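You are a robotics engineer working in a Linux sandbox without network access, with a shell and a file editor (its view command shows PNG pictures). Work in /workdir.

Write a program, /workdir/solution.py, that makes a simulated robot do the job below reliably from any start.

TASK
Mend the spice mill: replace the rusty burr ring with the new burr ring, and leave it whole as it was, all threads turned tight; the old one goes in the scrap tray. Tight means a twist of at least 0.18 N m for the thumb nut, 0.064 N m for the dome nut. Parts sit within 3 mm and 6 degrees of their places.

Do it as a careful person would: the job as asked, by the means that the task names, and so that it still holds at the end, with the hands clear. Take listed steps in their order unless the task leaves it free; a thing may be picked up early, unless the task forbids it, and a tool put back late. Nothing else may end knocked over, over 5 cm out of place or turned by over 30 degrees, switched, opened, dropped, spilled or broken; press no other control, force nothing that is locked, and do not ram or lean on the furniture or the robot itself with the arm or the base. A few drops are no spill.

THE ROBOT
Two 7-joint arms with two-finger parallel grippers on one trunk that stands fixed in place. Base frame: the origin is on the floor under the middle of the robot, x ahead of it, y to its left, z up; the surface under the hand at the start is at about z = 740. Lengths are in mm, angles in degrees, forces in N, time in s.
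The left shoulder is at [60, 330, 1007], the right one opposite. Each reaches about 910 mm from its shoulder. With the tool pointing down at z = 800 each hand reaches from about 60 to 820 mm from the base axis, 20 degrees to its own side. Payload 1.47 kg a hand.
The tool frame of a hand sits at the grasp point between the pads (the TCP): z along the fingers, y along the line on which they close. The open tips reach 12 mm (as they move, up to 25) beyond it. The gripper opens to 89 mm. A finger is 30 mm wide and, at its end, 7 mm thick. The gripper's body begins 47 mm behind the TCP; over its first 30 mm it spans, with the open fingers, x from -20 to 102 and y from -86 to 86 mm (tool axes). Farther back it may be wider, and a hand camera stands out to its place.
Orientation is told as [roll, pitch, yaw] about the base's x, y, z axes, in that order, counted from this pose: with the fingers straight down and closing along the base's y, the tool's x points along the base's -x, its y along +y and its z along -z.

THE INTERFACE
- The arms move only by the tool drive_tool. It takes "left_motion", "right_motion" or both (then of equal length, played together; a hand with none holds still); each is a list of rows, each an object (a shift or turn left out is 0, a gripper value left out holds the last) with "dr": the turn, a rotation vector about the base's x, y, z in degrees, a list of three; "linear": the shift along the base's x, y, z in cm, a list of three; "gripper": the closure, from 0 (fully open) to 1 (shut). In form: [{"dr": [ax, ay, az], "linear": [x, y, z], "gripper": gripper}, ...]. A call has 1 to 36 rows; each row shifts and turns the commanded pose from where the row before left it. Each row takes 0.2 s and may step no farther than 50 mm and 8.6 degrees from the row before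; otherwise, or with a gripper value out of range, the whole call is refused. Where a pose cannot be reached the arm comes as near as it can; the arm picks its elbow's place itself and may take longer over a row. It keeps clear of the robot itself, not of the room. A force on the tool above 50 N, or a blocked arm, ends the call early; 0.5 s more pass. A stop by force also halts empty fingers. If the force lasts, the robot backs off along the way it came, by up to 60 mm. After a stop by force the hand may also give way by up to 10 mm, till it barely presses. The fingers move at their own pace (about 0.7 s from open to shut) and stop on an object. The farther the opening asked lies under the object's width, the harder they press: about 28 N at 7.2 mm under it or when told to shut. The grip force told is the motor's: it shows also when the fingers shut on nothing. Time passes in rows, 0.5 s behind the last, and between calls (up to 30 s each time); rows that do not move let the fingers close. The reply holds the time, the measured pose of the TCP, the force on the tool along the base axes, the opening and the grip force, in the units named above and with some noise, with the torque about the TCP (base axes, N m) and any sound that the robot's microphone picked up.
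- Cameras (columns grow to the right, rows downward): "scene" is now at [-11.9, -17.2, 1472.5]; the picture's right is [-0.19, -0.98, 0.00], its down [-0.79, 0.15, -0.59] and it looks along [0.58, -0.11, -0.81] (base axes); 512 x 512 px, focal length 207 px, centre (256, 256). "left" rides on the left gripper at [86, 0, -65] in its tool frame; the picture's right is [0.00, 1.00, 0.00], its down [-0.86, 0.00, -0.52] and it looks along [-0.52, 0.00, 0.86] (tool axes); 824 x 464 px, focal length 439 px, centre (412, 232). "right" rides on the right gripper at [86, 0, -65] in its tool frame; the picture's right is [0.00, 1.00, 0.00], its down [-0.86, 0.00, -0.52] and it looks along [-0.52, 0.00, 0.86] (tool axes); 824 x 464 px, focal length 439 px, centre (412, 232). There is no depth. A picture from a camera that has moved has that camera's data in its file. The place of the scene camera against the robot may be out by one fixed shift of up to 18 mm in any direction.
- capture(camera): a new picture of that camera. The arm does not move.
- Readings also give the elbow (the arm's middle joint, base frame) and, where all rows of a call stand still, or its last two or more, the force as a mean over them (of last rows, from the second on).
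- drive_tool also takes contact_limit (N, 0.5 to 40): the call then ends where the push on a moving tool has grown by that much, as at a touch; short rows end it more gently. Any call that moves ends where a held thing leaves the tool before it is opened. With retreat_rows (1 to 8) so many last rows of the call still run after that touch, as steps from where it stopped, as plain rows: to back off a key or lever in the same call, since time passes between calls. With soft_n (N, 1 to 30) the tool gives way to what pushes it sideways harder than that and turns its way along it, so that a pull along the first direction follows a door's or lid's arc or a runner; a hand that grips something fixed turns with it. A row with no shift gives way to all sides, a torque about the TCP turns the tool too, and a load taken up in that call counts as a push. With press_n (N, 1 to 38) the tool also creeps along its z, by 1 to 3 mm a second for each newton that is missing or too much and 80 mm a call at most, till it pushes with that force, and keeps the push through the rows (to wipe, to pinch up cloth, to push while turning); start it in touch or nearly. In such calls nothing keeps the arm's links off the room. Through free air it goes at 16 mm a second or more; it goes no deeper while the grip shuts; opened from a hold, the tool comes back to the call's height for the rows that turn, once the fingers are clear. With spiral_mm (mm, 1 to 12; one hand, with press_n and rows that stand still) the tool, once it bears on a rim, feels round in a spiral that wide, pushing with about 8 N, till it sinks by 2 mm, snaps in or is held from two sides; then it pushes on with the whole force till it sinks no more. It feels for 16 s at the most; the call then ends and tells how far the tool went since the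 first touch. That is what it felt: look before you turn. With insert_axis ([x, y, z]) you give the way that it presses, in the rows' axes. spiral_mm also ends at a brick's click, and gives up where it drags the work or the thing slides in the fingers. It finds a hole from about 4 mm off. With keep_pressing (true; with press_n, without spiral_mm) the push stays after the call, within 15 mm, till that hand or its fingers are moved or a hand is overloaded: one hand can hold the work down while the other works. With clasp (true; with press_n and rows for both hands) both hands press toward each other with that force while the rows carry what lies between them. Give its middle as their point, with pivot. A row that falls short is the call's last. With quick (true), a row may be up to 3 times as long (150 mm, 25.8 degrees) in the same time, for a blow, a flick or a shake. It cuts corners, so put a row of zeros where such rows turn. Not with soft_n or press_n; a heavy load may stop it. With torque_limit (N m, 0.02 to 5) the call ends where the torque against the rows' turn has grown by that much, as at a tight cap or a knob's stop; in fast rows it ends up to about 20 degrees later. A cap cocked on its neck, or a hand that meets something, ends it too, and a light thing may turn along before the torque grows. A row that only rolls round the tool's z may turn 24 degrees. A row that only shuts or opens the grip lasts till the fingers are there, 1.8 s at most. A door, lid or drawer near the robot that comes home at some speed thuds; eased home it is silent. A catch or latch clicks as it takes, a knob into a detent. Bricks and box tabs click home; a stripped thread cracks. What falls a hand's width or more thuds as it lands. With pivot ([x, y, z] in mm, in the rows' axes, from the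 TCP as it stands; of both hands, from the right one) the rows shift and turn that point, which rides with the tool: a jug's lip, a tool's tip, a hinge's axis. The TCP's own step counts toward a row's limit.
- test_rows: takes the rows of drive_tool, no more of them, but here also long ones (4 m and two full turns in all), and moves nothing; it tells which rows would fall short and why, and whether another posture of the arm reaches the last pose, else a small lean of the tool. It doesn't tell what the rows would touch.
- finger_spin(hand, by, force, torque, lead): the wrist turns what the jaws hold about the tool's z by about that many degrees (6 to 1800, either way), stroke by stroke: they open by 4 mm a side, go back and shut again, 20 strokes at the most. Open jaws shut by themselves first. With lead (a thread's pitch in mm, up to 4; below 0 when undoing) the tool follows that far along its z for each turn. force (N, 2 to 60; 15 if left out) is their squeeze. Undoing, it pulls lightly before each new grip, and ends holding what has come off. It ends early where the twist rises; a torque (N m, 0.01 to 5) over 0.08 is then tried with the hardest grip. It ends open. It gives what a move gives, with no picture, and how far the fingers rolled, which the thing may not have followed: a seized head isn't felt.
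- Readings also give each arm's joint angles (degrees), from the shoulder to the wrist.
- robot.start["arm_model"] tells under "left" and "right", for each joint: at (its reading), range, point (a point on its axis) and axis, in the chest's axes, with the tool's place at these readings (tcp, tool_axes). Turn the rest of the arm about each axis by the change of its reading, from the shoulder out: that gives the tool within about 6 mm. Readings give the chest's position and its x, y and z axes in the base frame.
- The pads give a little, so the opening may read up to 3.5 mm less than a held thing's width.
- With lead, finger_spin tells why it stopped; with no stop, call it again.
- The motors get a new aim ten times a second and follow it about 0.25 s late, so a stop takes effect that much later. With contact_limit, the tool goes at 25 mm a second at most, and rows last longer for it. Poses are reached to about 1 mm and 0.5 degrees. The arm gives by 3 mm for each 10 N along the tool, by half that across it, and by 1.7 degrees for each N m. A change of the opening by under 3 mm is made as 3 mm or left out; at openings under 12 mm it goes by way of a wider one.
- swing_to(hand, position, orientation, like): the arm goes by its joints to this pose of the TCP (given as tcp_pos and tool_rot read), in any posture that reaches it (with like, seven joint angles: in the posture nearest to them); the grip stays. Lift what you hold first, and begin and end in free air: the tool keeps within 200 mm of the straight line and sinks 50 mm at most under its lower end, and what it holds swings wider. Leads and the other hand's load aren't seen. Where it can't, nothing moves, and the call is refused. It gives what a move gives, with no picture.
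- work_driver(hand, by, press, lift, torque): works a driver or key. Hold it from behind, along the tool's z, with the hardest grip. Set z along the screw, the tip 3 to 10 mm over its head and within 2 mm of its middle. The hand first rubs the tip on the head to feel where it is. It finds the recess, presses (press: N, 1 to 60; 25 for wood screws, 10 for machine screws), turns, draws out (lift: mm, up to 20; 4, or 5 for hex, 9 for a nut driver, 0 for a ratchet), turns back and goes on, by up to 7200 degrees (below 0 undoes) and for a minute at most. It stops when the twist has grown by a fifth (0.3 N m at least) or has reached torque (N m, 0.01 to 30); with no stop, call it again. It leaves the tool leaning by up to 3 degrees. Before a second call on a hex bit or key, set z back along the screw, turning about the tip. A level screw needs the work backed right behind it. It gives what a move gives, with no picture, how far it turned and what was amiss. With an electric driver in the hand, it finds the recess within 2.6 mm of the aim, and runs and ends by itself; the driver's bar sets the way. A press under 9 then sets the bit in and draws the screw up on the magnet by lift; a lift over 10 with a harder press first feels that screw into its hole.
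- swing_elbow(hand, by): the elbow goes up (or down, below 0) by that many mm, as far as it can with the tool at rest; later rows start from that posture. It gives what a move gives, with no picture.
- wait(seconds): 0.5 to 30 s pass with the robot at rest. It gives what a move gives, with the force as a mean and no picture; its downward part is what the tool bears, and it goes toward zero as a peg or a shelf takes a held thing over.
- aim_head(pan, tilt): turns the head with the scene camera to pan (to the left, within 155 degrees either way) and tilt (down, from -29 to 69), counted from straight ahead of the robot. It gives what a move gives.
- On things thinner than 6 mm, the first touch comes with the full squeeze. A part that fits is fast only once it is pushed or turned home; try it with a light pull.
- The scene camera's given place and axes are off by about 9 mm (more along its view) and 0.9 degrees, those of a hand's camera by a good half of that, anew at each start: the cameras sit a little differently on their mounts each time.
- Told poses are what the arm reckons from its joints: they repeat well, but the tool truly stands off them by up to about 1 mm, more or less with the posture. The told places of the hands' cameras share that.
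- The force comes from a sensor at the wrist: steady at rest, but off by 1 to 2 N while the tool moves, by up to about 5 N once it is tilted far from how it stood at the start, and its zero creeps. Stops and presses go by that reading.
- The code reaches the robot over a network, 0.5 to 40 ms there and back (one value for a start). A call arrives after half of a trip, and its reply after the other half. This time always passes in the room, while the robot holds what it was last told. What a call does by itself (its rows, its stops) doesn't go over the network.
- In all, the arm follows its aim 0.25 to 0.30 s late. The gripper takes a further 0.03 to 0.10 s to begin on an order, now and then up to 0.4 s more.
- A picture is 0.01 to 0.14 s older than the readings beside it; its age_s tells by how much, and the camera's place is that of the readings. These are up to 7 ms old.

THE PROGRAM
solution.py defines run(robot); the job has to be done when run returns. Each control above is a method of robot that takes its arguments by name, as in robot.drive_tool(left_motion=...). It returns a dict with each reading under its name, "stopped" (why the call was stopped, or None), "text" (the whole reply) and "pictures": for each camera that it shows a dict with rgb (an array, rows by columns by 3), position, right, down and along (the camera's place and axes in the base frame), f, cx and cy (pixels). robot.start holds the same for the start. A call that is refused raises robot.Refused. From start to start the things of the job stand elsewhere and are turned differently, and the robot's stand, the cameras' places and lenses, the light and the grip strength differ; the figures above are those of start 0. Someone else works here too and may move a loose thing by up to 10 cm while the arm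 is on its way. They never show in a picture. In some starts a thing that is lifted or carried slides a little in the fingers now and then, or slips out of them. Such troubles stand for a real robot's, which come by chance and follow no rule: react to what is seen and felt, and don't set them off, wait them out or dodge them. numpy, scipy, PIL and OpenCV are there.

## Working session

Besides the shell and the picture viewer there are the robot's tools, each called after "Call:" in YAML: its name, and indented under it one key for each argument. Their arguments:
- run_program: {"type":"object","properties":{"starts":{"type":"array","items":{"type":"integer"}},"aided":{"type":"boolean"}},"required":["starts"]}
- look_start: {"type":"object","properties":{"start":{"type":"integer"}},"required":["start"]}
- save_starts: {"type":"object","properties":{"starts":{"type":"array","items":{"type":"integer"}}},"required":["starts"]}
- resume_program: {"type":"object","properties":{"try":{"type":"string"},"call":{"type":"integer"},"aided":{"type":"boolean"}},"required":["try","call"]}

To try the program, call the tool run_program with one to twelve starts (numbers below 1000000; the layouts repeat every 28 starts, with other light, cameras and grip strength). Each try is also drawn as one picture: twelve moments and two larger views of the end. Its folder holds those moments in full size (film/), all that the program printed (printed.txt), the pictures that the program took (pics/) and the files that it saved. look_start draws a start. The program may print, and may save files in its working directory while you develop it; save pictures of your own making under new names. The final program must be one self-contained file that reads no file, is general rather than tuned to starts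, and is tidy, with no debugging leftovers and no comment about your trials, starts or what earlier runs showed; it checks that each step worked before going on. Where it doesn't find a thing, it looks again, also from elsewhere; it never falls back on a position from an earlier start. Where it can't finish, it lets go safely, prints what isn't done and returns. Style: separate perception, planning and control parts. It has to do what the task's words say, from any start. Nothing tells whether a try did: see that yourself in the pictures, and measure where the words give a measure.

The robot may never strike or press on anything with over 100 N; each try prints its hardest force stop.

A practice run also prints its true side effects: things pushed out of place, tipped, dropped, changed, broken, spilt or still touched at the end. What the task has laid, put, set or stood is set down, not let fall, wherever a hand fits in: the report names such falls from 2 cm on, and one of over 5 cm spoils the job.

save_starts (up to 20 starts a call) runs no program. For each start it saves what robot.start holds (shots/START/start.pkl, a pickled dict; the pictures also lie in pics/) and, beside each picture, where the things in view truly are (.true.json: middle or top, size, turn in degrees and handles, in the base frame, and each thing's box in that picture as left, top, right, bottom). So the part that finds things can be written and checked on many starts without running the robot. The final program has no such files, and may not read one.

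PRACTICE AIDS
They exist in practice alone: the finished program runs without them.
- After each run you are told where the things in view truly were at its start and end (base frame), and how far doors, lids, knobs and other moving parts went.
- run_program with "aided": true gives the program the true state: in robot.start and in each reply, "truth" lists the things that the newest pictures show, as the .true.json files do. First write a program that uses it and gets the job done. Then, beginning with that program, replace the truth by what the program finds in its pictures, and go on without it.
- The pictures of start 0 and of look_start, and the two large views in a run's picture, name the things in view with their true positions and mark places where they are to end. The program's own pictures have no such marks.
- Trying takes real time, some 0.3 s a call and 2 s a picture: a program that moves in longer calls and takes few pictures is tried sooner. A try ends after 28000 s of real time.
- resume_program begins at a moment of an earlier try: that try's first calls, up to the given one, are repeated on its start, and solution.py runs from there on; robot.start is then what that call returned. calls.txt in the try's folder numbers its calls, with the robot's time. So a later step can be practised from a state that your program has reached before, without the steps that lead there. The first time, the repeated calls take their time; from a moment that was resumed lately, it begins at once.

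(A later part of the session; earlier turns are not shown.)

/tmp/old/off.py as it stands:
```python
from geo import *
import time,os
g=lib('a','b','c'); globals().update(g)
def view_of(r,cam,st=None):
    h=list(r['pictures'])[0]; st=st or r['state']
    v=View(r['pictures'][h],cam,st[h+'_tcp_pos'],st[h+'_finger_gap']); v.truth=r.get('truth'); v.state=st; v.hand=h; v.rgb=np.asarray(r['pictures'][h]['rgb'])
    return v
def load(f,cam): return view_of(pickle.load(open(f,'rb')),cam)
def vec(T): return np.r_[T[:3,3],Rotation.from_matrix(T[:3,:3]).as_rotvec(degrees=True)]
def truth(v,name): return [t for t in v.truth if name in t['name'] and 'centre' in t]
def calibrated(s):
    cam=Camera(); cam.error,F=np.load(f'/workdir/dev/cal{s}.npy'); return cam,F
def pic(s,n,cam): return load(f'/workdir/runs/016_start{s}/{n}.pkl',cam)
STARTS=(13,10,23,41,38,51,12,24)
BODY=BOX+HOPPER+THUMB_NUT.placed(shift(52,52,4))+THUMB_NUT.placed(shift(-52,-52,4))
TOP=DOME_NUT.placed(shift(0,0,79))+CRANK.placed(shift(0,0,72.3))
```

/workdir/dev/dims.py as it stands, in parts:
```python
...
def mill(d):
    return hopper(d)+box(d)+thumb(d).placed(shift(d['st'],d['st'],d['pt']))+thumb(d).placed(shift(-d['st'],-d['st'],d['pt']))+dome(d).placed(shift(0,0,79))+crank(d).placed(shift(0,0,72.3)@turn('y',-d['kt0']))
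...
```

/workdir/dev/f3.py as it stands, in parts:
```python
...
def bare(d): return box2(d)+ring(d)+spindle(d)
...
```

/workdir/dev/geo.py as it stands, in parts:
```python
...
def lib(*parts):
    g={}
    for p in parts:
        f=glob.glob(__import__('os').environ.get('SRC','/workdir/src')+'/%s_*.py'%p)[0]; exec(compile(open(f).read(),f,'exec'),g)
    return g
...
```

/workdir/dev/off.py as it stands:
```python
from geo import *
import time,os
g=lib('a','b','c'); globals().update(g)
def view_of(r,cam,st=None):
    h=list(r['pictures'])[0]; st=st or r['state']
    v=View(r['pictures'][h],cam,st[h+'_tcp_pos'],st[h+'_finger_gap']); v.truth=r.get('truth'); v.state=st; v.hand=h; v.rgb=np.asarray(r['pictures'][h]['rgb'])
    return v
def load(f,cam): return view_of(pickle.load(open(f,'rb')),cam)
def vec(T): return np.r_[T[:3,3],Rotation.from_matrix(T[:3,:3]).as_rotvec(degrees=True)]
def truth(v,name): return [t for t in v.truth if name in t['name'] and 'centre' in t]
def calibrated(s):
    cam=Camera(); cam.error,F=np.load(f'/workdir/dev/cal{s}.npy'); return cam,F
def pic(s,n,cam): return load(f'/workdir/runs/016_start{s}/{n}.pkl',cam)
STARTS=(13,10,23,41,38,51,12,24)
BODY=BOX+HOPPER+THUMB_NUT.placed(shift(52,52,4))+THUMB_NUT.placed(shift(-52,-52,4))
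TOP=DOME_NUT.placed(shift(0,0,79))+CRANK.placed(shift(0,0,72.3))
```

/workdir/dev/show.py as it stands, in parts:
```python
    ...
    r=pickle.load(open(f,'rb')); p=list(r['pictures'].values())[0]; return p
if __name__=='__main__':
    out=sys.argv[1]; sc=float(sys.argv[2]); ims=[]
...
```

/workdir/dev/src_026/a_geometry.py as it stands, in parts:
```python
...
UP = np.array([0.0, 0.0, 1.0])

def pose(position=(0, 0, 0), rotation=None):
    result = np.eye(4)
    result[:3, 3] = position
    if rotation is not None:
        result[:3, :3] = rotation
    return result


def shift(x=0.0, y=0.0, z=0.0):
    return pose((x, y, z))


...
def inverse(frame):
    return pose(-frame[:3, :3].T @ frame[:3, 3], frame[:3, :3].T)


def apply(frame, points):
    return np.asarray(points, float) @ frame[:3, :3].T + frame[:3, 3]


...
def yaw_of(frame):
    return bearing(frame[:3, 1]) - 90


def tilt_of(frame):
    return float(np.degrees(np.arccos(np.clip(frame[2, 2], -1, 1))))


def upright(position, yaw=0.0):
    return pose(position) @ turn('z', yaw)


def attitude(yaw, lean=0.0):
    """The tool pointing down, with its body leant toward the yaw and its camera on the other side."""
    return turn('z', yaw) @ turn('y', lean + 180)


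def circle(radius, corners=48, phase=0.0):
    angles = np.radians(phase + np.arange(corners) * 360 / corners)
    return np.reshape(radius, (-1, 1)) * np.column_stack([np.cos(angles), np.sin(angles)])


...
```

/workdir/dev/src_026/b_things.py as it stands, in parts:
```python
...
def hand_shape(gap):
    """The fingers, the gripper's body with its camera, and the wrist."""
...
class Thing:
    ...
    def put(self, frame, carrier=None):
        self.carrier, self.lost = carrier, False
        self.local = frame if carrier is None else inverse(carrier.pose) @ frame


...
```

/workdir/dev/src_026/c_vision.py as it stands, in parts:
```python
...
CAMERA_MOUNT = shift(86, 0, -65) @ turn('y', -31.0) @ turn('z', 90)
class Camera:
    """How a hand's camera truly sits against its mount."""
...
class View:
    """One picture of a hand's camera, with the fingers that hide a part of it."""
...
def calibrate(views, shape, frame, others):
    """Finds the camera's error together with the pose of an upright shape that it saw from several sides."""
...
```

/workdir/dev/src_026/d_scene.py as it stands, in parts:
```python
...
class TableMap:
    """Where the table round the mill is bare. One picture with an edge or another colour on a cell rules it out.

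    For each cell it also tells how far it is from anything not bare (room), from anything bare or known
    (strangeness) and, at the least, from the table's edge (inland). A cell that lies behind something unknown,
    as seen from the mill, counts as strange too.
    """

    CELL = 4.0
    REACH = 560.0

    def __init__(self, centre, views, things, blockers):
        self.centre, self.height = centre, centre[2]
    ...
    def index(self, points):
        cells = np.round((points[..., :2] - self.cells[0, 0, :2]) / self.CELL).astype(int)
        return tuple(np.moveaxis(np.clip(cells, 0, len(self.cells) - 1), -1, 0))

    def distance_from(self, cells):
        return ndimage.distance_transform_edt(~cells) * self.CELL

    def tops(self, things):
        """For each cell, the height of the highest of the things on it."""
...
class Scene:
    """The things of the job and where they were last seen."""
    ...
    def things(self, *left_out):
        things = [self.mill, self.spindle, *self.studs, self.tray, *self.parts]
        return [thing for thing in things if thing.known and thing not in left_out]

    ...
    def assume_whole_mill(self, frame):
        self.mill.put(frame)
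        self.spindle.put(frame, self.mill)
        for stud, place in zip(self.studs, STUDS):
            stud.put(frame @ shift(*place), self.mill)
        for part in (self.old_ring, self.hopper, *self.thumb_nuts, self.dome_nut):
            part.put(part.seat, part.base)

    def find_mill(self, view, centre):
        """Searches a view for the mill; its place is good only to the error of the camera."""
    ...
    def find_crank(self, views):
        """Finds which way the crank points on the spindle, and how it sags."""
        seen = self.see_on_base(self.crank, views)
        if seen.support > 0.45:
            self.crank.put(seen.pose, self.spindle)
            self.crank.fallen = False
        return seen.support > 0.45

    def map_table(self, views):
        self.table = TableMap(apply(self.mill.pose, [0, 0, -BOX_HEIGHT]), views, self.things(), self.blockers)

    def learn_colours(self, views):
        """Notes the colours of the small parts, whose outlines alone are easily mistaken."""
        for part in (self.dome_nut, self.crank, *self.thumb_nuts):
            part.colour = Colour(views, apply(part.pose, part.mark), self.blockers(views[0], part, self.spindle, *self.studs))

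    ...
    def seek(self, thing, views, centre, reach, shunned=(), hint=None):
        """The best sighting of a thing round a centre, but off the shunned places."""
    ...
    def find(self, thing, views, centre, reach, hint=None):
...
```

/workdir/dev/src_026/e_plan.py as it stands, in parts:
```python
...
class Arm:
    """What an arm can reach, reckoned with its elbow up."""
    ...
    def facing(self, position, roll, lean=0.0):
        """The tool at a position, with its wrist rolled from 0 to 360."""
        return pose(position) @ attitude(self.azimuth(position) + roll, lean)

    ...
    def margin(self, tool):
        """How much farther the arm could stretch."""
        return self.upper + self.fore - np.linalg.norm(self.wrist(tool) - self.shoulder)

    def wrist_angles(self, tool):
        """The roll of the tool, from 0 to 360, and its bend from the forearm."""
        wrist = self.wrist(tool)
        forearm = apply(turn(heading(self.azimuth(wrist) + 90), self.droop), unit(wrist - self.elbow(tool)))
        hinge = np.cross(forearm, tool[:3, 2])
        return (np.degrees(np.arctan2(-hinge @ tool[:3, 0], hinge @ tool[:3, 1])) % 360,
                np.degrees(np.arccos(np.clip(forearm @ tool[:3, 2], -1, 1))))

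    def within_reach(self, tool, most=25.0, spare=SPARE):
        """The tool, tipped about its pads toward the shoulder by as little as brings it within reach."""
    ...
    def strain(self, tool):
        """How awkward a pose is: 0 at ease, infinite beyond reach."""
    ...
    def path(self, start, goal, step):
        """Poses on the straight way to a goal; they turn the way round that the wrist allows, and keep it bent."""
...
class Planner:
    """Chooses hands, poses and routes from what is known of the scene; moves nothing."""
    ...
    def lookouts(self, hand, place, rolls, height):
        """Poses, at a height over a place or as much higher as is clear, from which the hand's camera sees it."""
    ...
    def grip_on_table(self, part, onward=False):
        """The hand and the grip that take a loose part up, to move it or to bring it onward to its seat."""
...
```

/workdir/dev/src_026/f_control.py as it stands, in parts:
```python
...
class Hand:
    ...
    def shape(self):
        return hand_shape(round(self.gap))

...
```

View /workdir/dev/v.png

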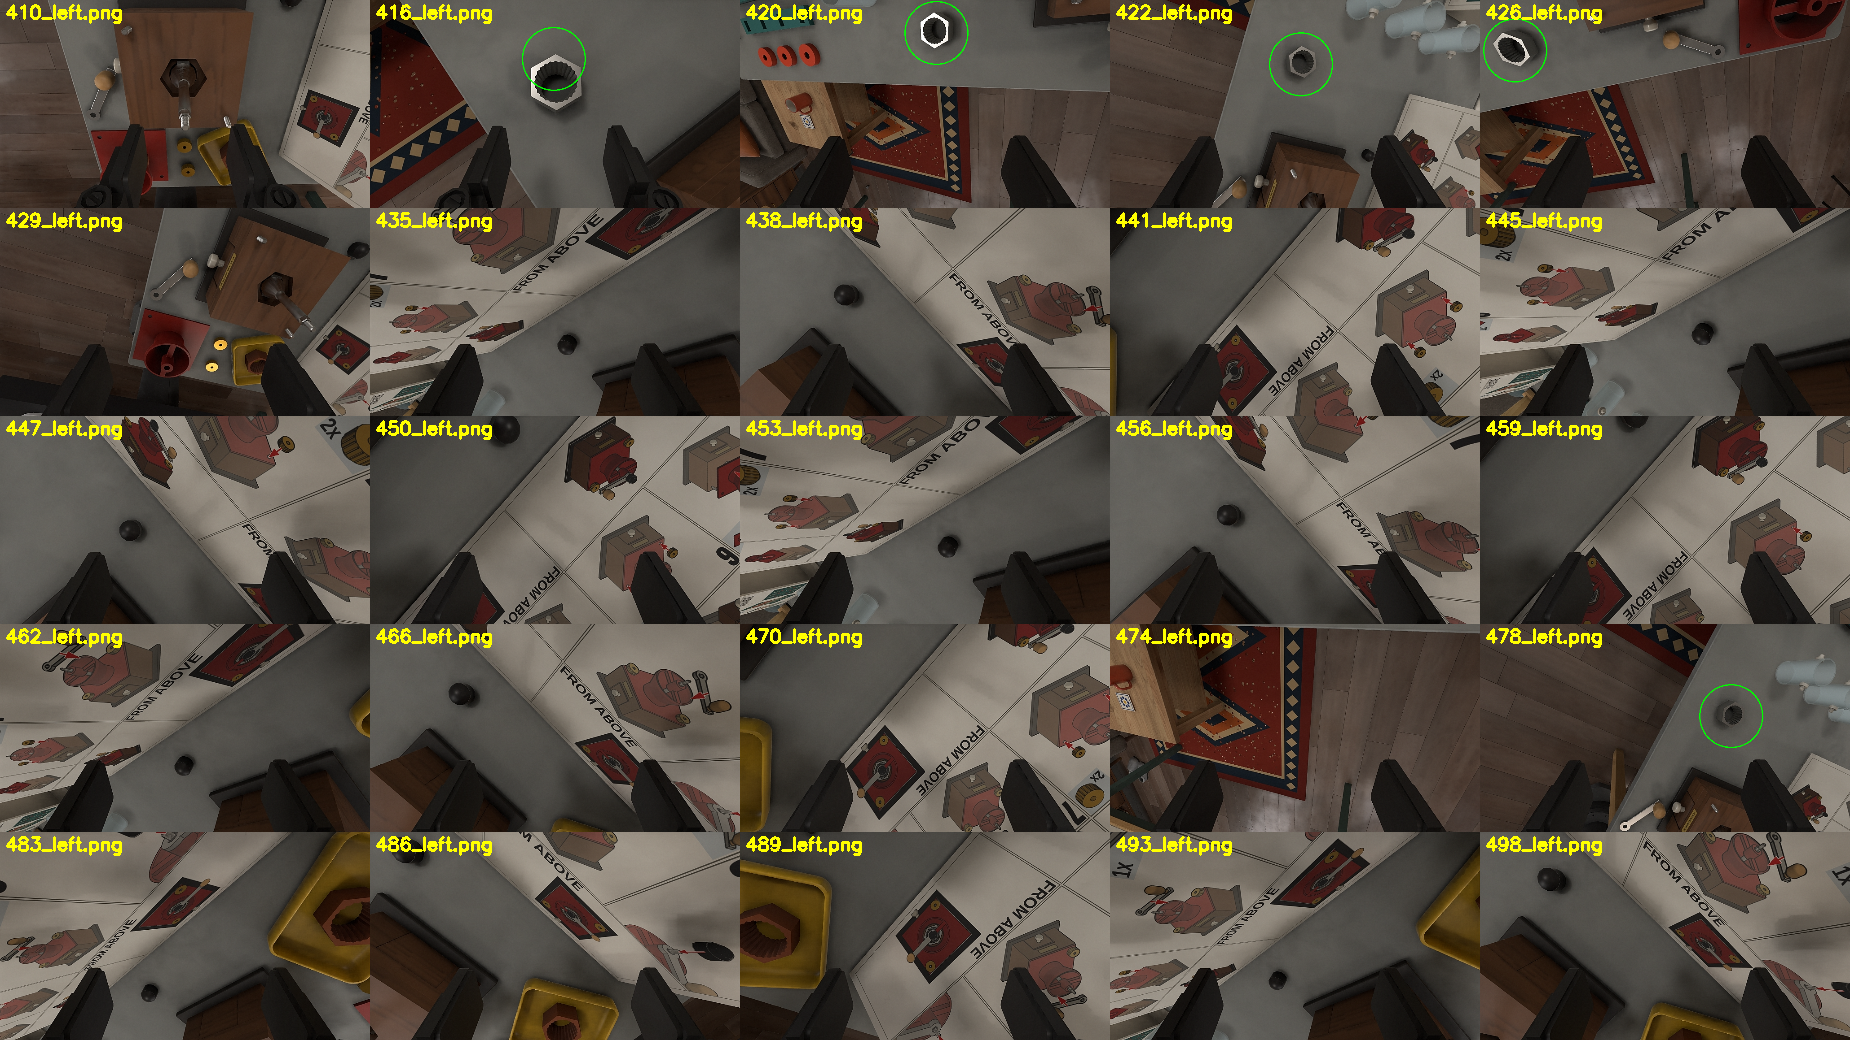

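```bash
cd /workdir; sed -n 150,400p src/c_vision.py
```

```text
        self.points = points[shown]
        self.tangents = (along / np.linalg.norm(along, axis=1, keepdims=True))[shown]

    def __len__(self):
        return len(self.points)

    def pixels(self, frame):
        """Where the points fall in the picture, and the directions across their edges."""
        pixels = self.view.project(apply(frame, self.points))
        along = self.view.project(apply(frame, self.points + 0.2 * self.tangents)) - pixels
        along /= np.linalg.norm(along, axis=1, keepdims=True) + 1e-9
        return pixels, along[:, ::-1] * [1, -1]

    def agreement(self, frame, shifts, field):
        """For each shift of the frame, how well an edge field runs along the points."""
        x, y = self.pixels(frame)[1].T
        values = sample(field, self.view.project(apply(frame, self.points) + shifts[:, None]))
        return (values[..., 0] @ (x * x - y * y) + values[..., 1] @ (2 * x * y)) / (len(self) + 10)

    def match(self, frame, reach):
        """Finds each point's nearest clear edge; keeps its line in the picture and a weight."""
        pixels, self.across = self.pixels(frame)
        offsets = np.arange(-reach - 1.5, reach + 1.51, 0.5)
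        lines = np.clip(pixels[:, None] + offsets[:, None] * self.across[:, None], 1, self.view.size - 2)
        along = self.across[:, None, ::-1] * [1, -1]
        tones = sum(sample(self.view.tones, lines + side * along) for side in (-1, 0, 1)) / 3
        strength = np.linalg.norm(tones[:, 4:] - tones[:, :-4], axis=2)
        before, here, after, offsets = strength[:, :-2], strength[:, 1:-1], strength[:, 2:], offsets[3:-3]
        contrast = sample(self.view.contrast, pixels)[:, None] + 1e-3
        clear = here ** 2 / (here ** 2 + contrast ** 2) * ((here >= before) & (here > after))
        best = np.argmax(clear * np.exp(-0.5 * (offsets / (0.7 * reach)) ** 2), 1)
        before, here, after, self.weights = (values[np.arange(len(best)), best]
                                             for values in (before, here, after, clear))
        found = offsets[best] + 0.25 * (before - after) / np.minimum(before - 2 * here + after, -1e-6)
        self.levels = np.sum(pixels * self.across, 1) + np.where(self.weights > 0, found, 0)

    def misses(self, frame):
        return np.sum(self.view.project(apply(frame, self.points)) * self.across, 1) - self.levels

    def support(self, frame):
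        """For each point, from 0 to 1, how clearly an edge passes through it."""
        self.match(frame, 2.5)
        return self.weights * np.exp(-0.5 * (self.misses(frame) / 0.9) ** 2)


Sighting = collections.namedtuple('Sighting', 'pose support points')


def sighting(traces, frame):
    support = np.concatenate([trace.support(frame) for trace in traces])
    return Sighting(frame, float(support.sum() / (len(support) + 8)), len(support))


def robust_fit(misses, start, spread, weights, scale):
    """Reweighted least squares on small parameters, which are expected within their spread of zero."""
    free = np.flatnonzero(spread)
    base = misses(start)
    slopes = np.column_stack([(misses(start + 1e-4 * axis) - base) / 1e-4 for axis in np.eye(len(start))[free]])
    springs = 3 / spread[free] ** 2
    step = np.zeros(len(free))
    for _ in range(5):
        trust = weights / (1 + ((base + slopes @ step) / scale) ** 2) ** 2
        normal = slopes.T @ (slopes * trust[:, None]) + np.diag(springs)
        step = np.linalg.solve(normal, -springs * start[free] - slopes.T @ (trust * base))
    result = start.copy()
    result[free] += step
    return result


def freedom(shifts, turns):
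    """How far a pose may be off: three shifts in mm and three turns in degrees; 0 holds it fast."""
    return np.concatenate([shifts, np.radians(turns)])


LEVEL = freedom((8, 8, 0), (0, 0, 10))
LOOSE = freedom((3, 3, 4), (8, 8, 8))
SNUG = freedom((1, 1, 2), (2, 2, 2))


def fit(views, shape, frame, spread=LEVEL, others=(), pivot=None, reaches=(5, 4, 3, 2, 2)):
    """Moves a shape onto the edges in the views, along and about the axes of a pivot or its own."""
    pivot = frame if pivot is None else pivot

    def moved(change):
        return pivot @ nudge(change) @ inverse(pivot) @ frame

    change = np.zeros(6)
    for turn_number, reach in enumerate(reaches):
        if turn_number % 3 == 0:
            traces = [Trace(view, shape, moved(change), others) for view in views]
        for trace in traces:
            trace.match(moved(change), reach)
        change = robust_fit(lambda trial: np.concatenate([trace.misses(moved(trial)) for trace in traces]), change,
                            spread, np.concatenate([trace.weights for trace in traces]), reach / 2.5)
    return sighting(traces, moved(change))


def grid(*spans):
    """All combinations of steps; each span is (reach, step)."""
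    axes = [np.arange(-round(reach / step), round(reach / step) + 1) * step for reach, step in spans]
    return np.stack(np.meshgrid(*axes, indexing='ij'), -1).reshape(-1, len(axes))


def sweep(view, shape, frames, shifts, field, others=None):
    """For each of the frames, its best shift on an edge field; gives (agreement, frame), the best first."""
    found = []
    for frame in frames:
        scores = Trace(view, shape, frame, others, 160).agreement(frame, shifts, field)
        found.append((scores.max(), pose(shifts[scores.argmax()]) @ frame))
    return sorted(found, key=lambda entry: -entry[0])


def blurred(field, pixels):
    return cv2.GaussianBlur(field, (0, 0), max(pixels, 1.0))


def search_step(shape):
    """The steps, in mm and in degrees, that a search for this shape may take."""
    step = float(np.clip(shape.radius / 9, 1.5, 6))
    return step, float(np.degrees(2 * step / shape.radius))


def fit_among(view, shape, frame, trials, shifts, spread, others, pivot=None):
    """Fits a shape where it is expected, unless one of the trial frames at one of the shifts is clearly better."""
    step = np.linalg.norm(shifts[1] - shifts[0])
    field = blurred(view.edge_field(), 0.8 * step * view.scale(frame[:3, 3]))
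    guesses = sweep(view, shape, trials, shifts, field, others)[:3]
    expected = fit([view], shape, frame, spread, others, pivot)
    best = best_of(fit([view], shape, guess, spread, others, pivot) for _, guess in guesses)
    return best if best.support > expected.support + 0.04 else expected


def polish(views, shape, seen, swing, pivot, spread, others):
    """Frees a sighting from edges that are only near its own: tries it finely shifted, and swung about a pivot's z."""
    frames = [pivot @ turn('z', yaw) @ inverse(pivot) @ seen.pose for (yaw,) in grid((swing, 90 / shape.radius))]
    guesses = likeliest(views, shape, frames, grid((3, 1), (3, 1), (0, 1)), 0.6, 2)
    best = best_of(fit(views, shape, guess, spread, others, pivot, (3, 3, 2, 2)) for guess in guesses)
    return best if best.support > seen.support + 0.03 else seen


def fit_nearby(view, shape, frame, reach, swing, others, spread=LEVEL):
    """Finds a shape that may have moved on its level by a reach in mm and a swing in degrees."""
    step, turn_step = search_step(shape)
    step = min(step, reach / 4)
    pivot = pose(frame[:3, 3])
    trials = [pivot @ turn('z', yaw) @ inverse(pivot) @ frame for (yaw,) in grid((swing, turn_step))]
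    return fit_among(view, shape, frame, trials, grid((reach, step), (reach, step), (0, 1)), spread, others, pivot)


def fit_in_hand(view, shape, frame, others):
    """Finds a held shape that may have slid or swung between the pads."""
    pads = view.tool @ PADS
    trials = [pads @ turn('y', swing) @ inverse(pads) @ frame for (swing,) in grid((16, 4))]
    shifts = grid((9, 1), (0, 1), (9, 1)) @ pads[:3, :3].T
    return fit_among(view, shape, frame, trials, shifts, freedom((3, 0.7, 3), (0.7, 4, 0.7)), others, pads)


def best_of(sightings):
    return max(sightings, key=lambda seen: seen.support, default=Sighting(None, 0.0, 0))


def search(views, shape, stances, centre, reach, others=(), possible=None, blanks=None):
    """Searches the possible places in a square of a level plane for a shape in one of its stances.

    Gives a sighting for each promising place. Unless each view's blanks are given, the other shapes are left blank.
    """
    step, _ = search_step(shape)
    tile = min(2 * reach, 100.0, 4 * shape.radius)
    shifts = grid((tile / 2, step), (tile / 2, step), (0, 1))
    guesses = []
    for view, blank in zip(views, blanks or [view.silhouette(others, 2) for view in views]):
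        field, found = view.edge_field(blank), []
        fields = functools.cache(lambda pixels: blurred(field, pixels))
        for middle in centre + grid((reach - tile / 2, tile), (reach - tile / 2, tile), (0, 1)):
            places = shifts[view.contains(view.project(middle + shifts))]
            if possible and len(places):
                places = places[possible(view, middle + places)]
            if len(places):
                frames = [pose(middle) @ stance for stance in stances]
                found += sweep(view, shape, frames, places, fields(round(2 * step * view.scale(middle)) / 2))[:2]
        guesses += [guess for _, guess in sorted(found, key=lambda entry: -entry[0])[:4]]

    def settle(guess, reaches):
        return fit(views, shape, guess, LEVEL, others, pose(guess[:3, 3]), reaches)

    sightings = [settle(guess, (7, 5, 4, 3, 2, 2)) for guess in guesses]
    if sightings:
        best = best_of(sightings)
        sightings += [settle(pose(side) @ best.pose, (3, 3, 2, 2)) for side in grid((3, 3), (3, 3), (0, 1))]
    return sightings


def likeliest(views, shape, frames, shifts, blur, count):
    """The few of the frames, each at its best shift, that agree best with all views; the blur is in mm."""
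    fields = [blurred(view.edge_field(), blur * view.scale(frames[0][:3, 3])) for view in views]
    scores = np.array([sum(Trace(view, shape, frame, None, 120).agreement(frame, shifts, field)
                           for view, field in zip(views, fields)) for frame in frames])
    return [pose(shifts[scores[k].argmax()]) @ frames[k] for k in np.argsort(-scores.max(1))[:count]]


def tumble(views, shape, frames, place, sway, step, others):
    """Fits a shape after trying it in frames that are swayed about a place by some degrees and shifted by a step."""
    sways = np.random.default_rng(0).normal(0, np.radians(sway), (len(frames), 3))
    frames = [nudge([*place, *rotation]) @ pose(-place) @ frame for rotation, frame in zip(sways, frames)]
    guesses = likeliest(views, shape, frames, grid(*[(step, step)] * 3), 0.6 * step, 6)
    return [fit(views, shape, guess, LOOSE, others, pose(place), (2 + step, 4, 3, 3, 2, 2)) for guess in guesses]


def calibrate(views, shape, frame, others):
    """Finds the camera's error together with the pose of an upright shape that it saw from several sides."""
    camera = views[0].camera
    traces = [own_trace(view, shape, frame, others) for view in views]
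    spread = np.concatenate([freedom((8, 8, 15), (1.5, 1.5, 1.5)), freedom((30, 30, 10), (0, 0, 10))])

    def misses(change):
        camera.error = nudge(change[:6])
        return np.concatenate([trace.misses(frame @ nudge(change[6:])) for trace in traces])

    change = np.zeros(12)
    for reach in (30, 12, 6, 3, 2, 2, 2):
        if reach <= 3:
            traces = [Trace(view, shape, frame @ nudge(change[6:]), others) for view in views]
            for trace in traces:
                trace.match(frame @ nudge(change[6:]), reach)
        change = robust_fit(misses, change, spread, np.concatenate([trace.weights for trace in traces]), reach / 2.5)
        misses(change)
    return sighting(traces, frame @ nudge(change[6:]))


def own_trace(view, shape, frame, others):
    """Matches a shape's edges in one view, wherever the camera's unknown error has put them."""
    field = view.edge_field()
    ray = apply(inverse(view.pose), frame[:3, 3])
    axes = view.pose[:3, :3] @ np.column_stack([[1, 0, 0], [0, 1, 0], ray / ray[2]])
    for reach, step, blur in ((24, 2.4, 4.0), (4, 0.8, 1.5)):
        shifts = grid((reach, step), (reach, step), (1.3 * reach, 2 * step)) @ axes.T
        frame = sweep(view, shape, [frame], shifts, blurred(field, blur), others)[0][1]
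    frame = fit([view], shape, frame, freedom((5, 5, 5), (2, 2, 3)), others).pose
    trace = Trace(view, shape, frame, others)
    trace.match(frame, 2)
    return trace
```

```bash
cd /workdir/dev; cat geo.py | head -40; cat > t26.py <<'EOF'
from off import *
import json,glob
g=lib('a','b','c','d','e','f'); globals().update(g)
RUN=sys.argv[1] if len(sys.argv)>1 else '026_start1019'
class FH:
    def __init__(s,side): s.side=side; s.camera=Camera(); s.pose=s.aim=pose([330,420*(1 if side=='left' else -1),1100])@attitude(60); s.load=None; s.shape=hand_shape(89)
def pics(run,side='left'):
    return sorted(glob.glob(f'/workdir/runs/{run}/pics/*_{side}.png'),key=lambda f:int(os.path.basename(f).split('_')[0]))
def V(f,cam,gap=88.8):
    j=json.load(open(f[:-3]+'json')); j['rgb']=cv2.imread(f)[...,::-1]
    R=Rotation.from_matrix(np.column_stack([j['right'],j['down'],j['along']])).as_matrix()
    tool=pose(j['position'],R)@inverse(CAMERA_MOUNT); v=View(j,cam,tool[:3,3],gap); v.rgb=j['rgb']; return v
def survey(run):
    fs=[f for f in pics(run) if not os.path.basename(f).startswith('000')]; hs=[FH('left'),FH('right')]; cam=hs[0].camera; sc=Scene(hs)
    vs=[V(f,cam) for f in fs[:8]]
    sc.assume_whole_mill(shift(600,0,822)); assert sc.find_mill(vs[0],[600,70]); sc.map_table([]); assert sc.calibrate(vs[1:6]); sc.find_crank(vs[1:6]); sc.learn_colours(vs[1:6])
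    sc.map_table(vs); c=sc.mill.pose[:3,3]
    for t in (sc.tray,sc.new_ring): print(t.name,sc.find(t,vs,c,350),t.local is not None and t.pose[:3,3])
    sc.map_table(vs); return sc,cam,vs
def draw(sc,marks=()):
    tb=sc.table; im=np.zeros(tb.bare.shape+(3,),np.uint8); im[tb.strangeness<16]=(90,40,40); im[tb.bare]=(70,110,70); tp=tb.tops(sc.things())-740; im[tp>0]=np.clip(100+tp[tp>0],0,255)[:,None]*np.array([1,.6,.4])
    for m in marks:
        i,j=tb.index(np.array(m,float)); cv2.circle(im,(int(j),int(i)),6,(255,255,0),1)
    return cv2.resize(im[::-1,::-1],None,fx=3,fy=3,interpolation=cv2.INTER_NEAREST)
if __name__=='__main__':
    print([os.path.basename(f) for f in pics(RUN)[:12]])
    sc,cam,vs=survey(RUN); tb=sc.table; p=np.array([867,42,740.]); i=tb.index(p)
    print('strangeness',tb.strangeness[i],'from bare',tb.distance_from(tb.bare)[i])
    a=draw(sc,[p]); b=np.vstack([np.hstack([cv2.resize(v.rgb,(374,211)) for v in vs[k:k+2]]) for k in (0,2,4,6)])
    cv2.imwrite('v.png',np.hstack([a,b[:a.shape[0]]])[...,::-1])
EOF
python t26.py
```

```text
import sys,pickle,glob
sys.path.insert(0,'/workdir/dev')
import numpy as np
def lib(*parts):
    g={}
    for p in parts:
        f=glob.glob(__import__('os').environ.get('SRC','/workdir/src')+'/%s_*.py'%p)[0]; exec(compile(open(f).read(),f,'exec'),g)
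    return g
def crop(im,c,half,sc,flip=True,gamma=0.7):
    import cv2
    M=np.array([[sc,0,(half-c[0])*sc],[0,sc,(half-c[1])*sc]],float)
    o=cv2.warpAffine(im,M,(int(2*half*sc),int(2*half*sc)),flags=cv2.INTER_CUBIC)
    return (255*(o/255.)**gamma).astype(np.uint8),M
def overlay(view,pixsets,c=None,half=100,sc=4,gamma=0.7,flip=True):
    import cv2
    if c is None: c=np.concatenate(pixsets).mean(0)
    o,M=crop(view.rgb,c,half,sc,gamma=gamma)
    cols=[(0,255,0),(0,255,255),(255,255,0),(255,0,255)]
    for i,px in enumerate(pixsets):
        for q in px@M[:,:2].T+M[:,2]:
            cv2.circle(o,(int(round(q[0]*16)),int(round(q[1]*16))),14,cols[i%4],-1,cv2.LINE_AA,4)
    return o[::-1,::-1].copy() if flip else o
def mont(ims,cols,out='/workdir/dev/v.png'):
    import cv2
    ims=list(ims)
    while len(ims)%cols: ims.append(np.zeros_like(ims[0]))
    cv2.imwrite(out,np.vstack([np.hstack(ims[i:i+cols]) for i in range(0,len(ims),cols)])[:,:,::-1])
np.set_printoptions(suppress=True,precision=2,linewidth=200)
['000_left.png', '011_left.png', '018_left.png', '020_left.png', '024_left.png', '028_left.png', '031_left.png', '036_left.png', '040_left.png', '172_left.png', '255_left.png', '261_left.png']
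scrap tray True [ 476.04 -119.87  739.7 ]
new burr ring True [793.24  92.86 739.7 ]
strangeness 0.0 from bare 0.0
```

View /workdir/dev/v.png

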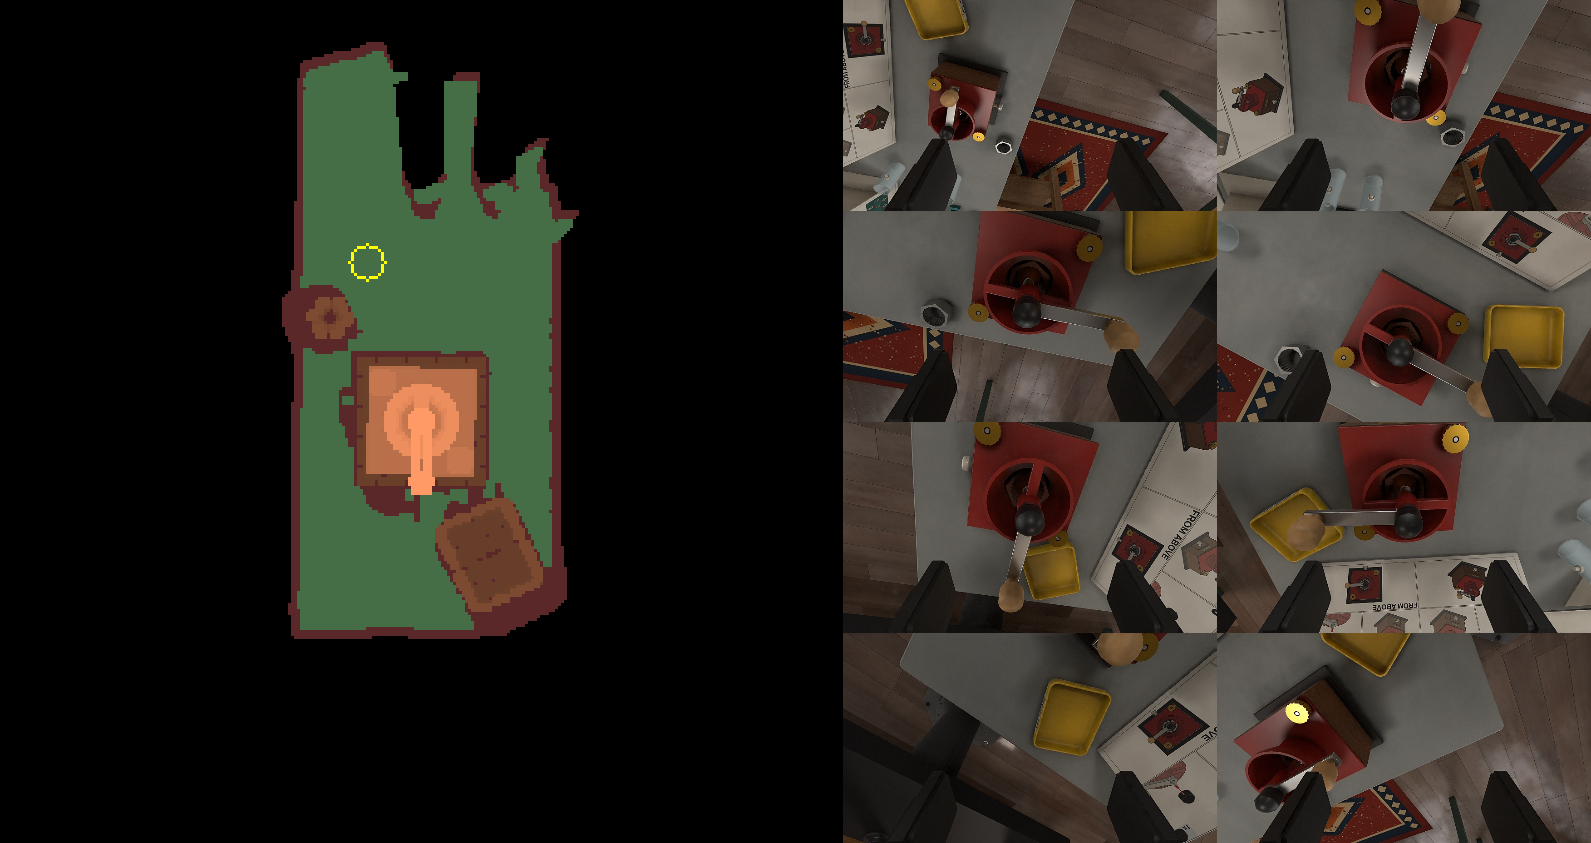

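```bash
cd /workdir/dev; cat > t27.py <<'EOF'
from t26 import *
st=pickle.load(open('/workdir/shots/11/start.pkl','rb'))
sc,cam,vs=survey(RUN)
for h in sc.hands: h.arm=Arm(st,h.side); h.pose=h.aim=h.arm.home
sc.hands[1].camera.calibrated=True
for p,c,y in ((sc.hopper,(462,67),0),(sc.thumb_nuts[0],(432,-38),0),(sc.thumb_nuts[1],(496,-31),0),(sc.dome_nut,(727,-160),0),(sc.old_ring,(478,-122),0),(sc.crank,(560,120),150)): p.put(upright([*c,740+4*(p is sc.old_ring)],y))
ring=sc.new_ring; old=ring.centre; ring.lost=True
views=[V(f'/workdir/runs/{RUN}/pics/{n}_left.png',cam) for n in (420,422)]
for fallen in (True,False):
    ring.fallen=fallen; t=time.time(); s=sc.seek(ring,views,old,350); print(fallen,s.pose[:3,3],yaw_of(s.pose),tilt_of(s.pose),s.support,s.points,time.time()-t)
pl=Planner(sc)
for h in sc.hands:
    print(h.side,'close lookouts',len(pl.lookouts(h,apply(s.pose,ring.mark),(90,180,270),110)))
    for roll in (90,180,270):
        tool=h.arm.within_reach(h.arm.facing(apply(s.pose,ring.mark)+110*UP,roll),spare=30); print(roll,h.arm.margin(tool),h.arm.wrist_angles(tool),180-tilt_of(tool),h.arm.strain(tool))
ring.put(s.pose); ring.fallen=False
c=pl.grip_on_table(ring,True); print(c.cost,c.hand.side,180-tilt_of(c.tool),yaw_of(ring.pose@c.tool))
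EOF
python t27.py
```

```text
scrap tray True [ 476.04 -119.87  739.7 ]
new burr ring True [793.24  92.86 739.7 ]
True [865.41  42.22 739.7 ] -5.323252340680469 0.0 0.7377909882018299 485 31.63837194442749
False [865.41  42.22 739.7 ] -5.323252340680469 0.0 0.772112827907505 485 2.3973581790924072
left close lookouts 0
90 -27.553263871861304 (np.float64(90.0), np.float64(56.133527648748355)) 25.0 inf
180 -27.553263871861077 (np.float64(180.0), np.float64(56.13352764874836)) 25.0 inf
270 -27.553263871861304 (np.float64(270.0), np.float64(56.133527648748355)) 25.0 inf
right close lookouts 0
90 -59.41635461280919 (np.float64(90.00000000000001), np.float64(55.95066587758906)) 25.0 inf
180 -59.41635461280919 (np.float64(180.00000000000003), np.float64(55.95066587758907)) 25.0 inf
270 -59.41635461280919 (np.float64(270.0), np.float64(55.95066587758905)) 25.0 inf
1.3285866672204278 left 48.00000000000003 -215.32325234068048
```

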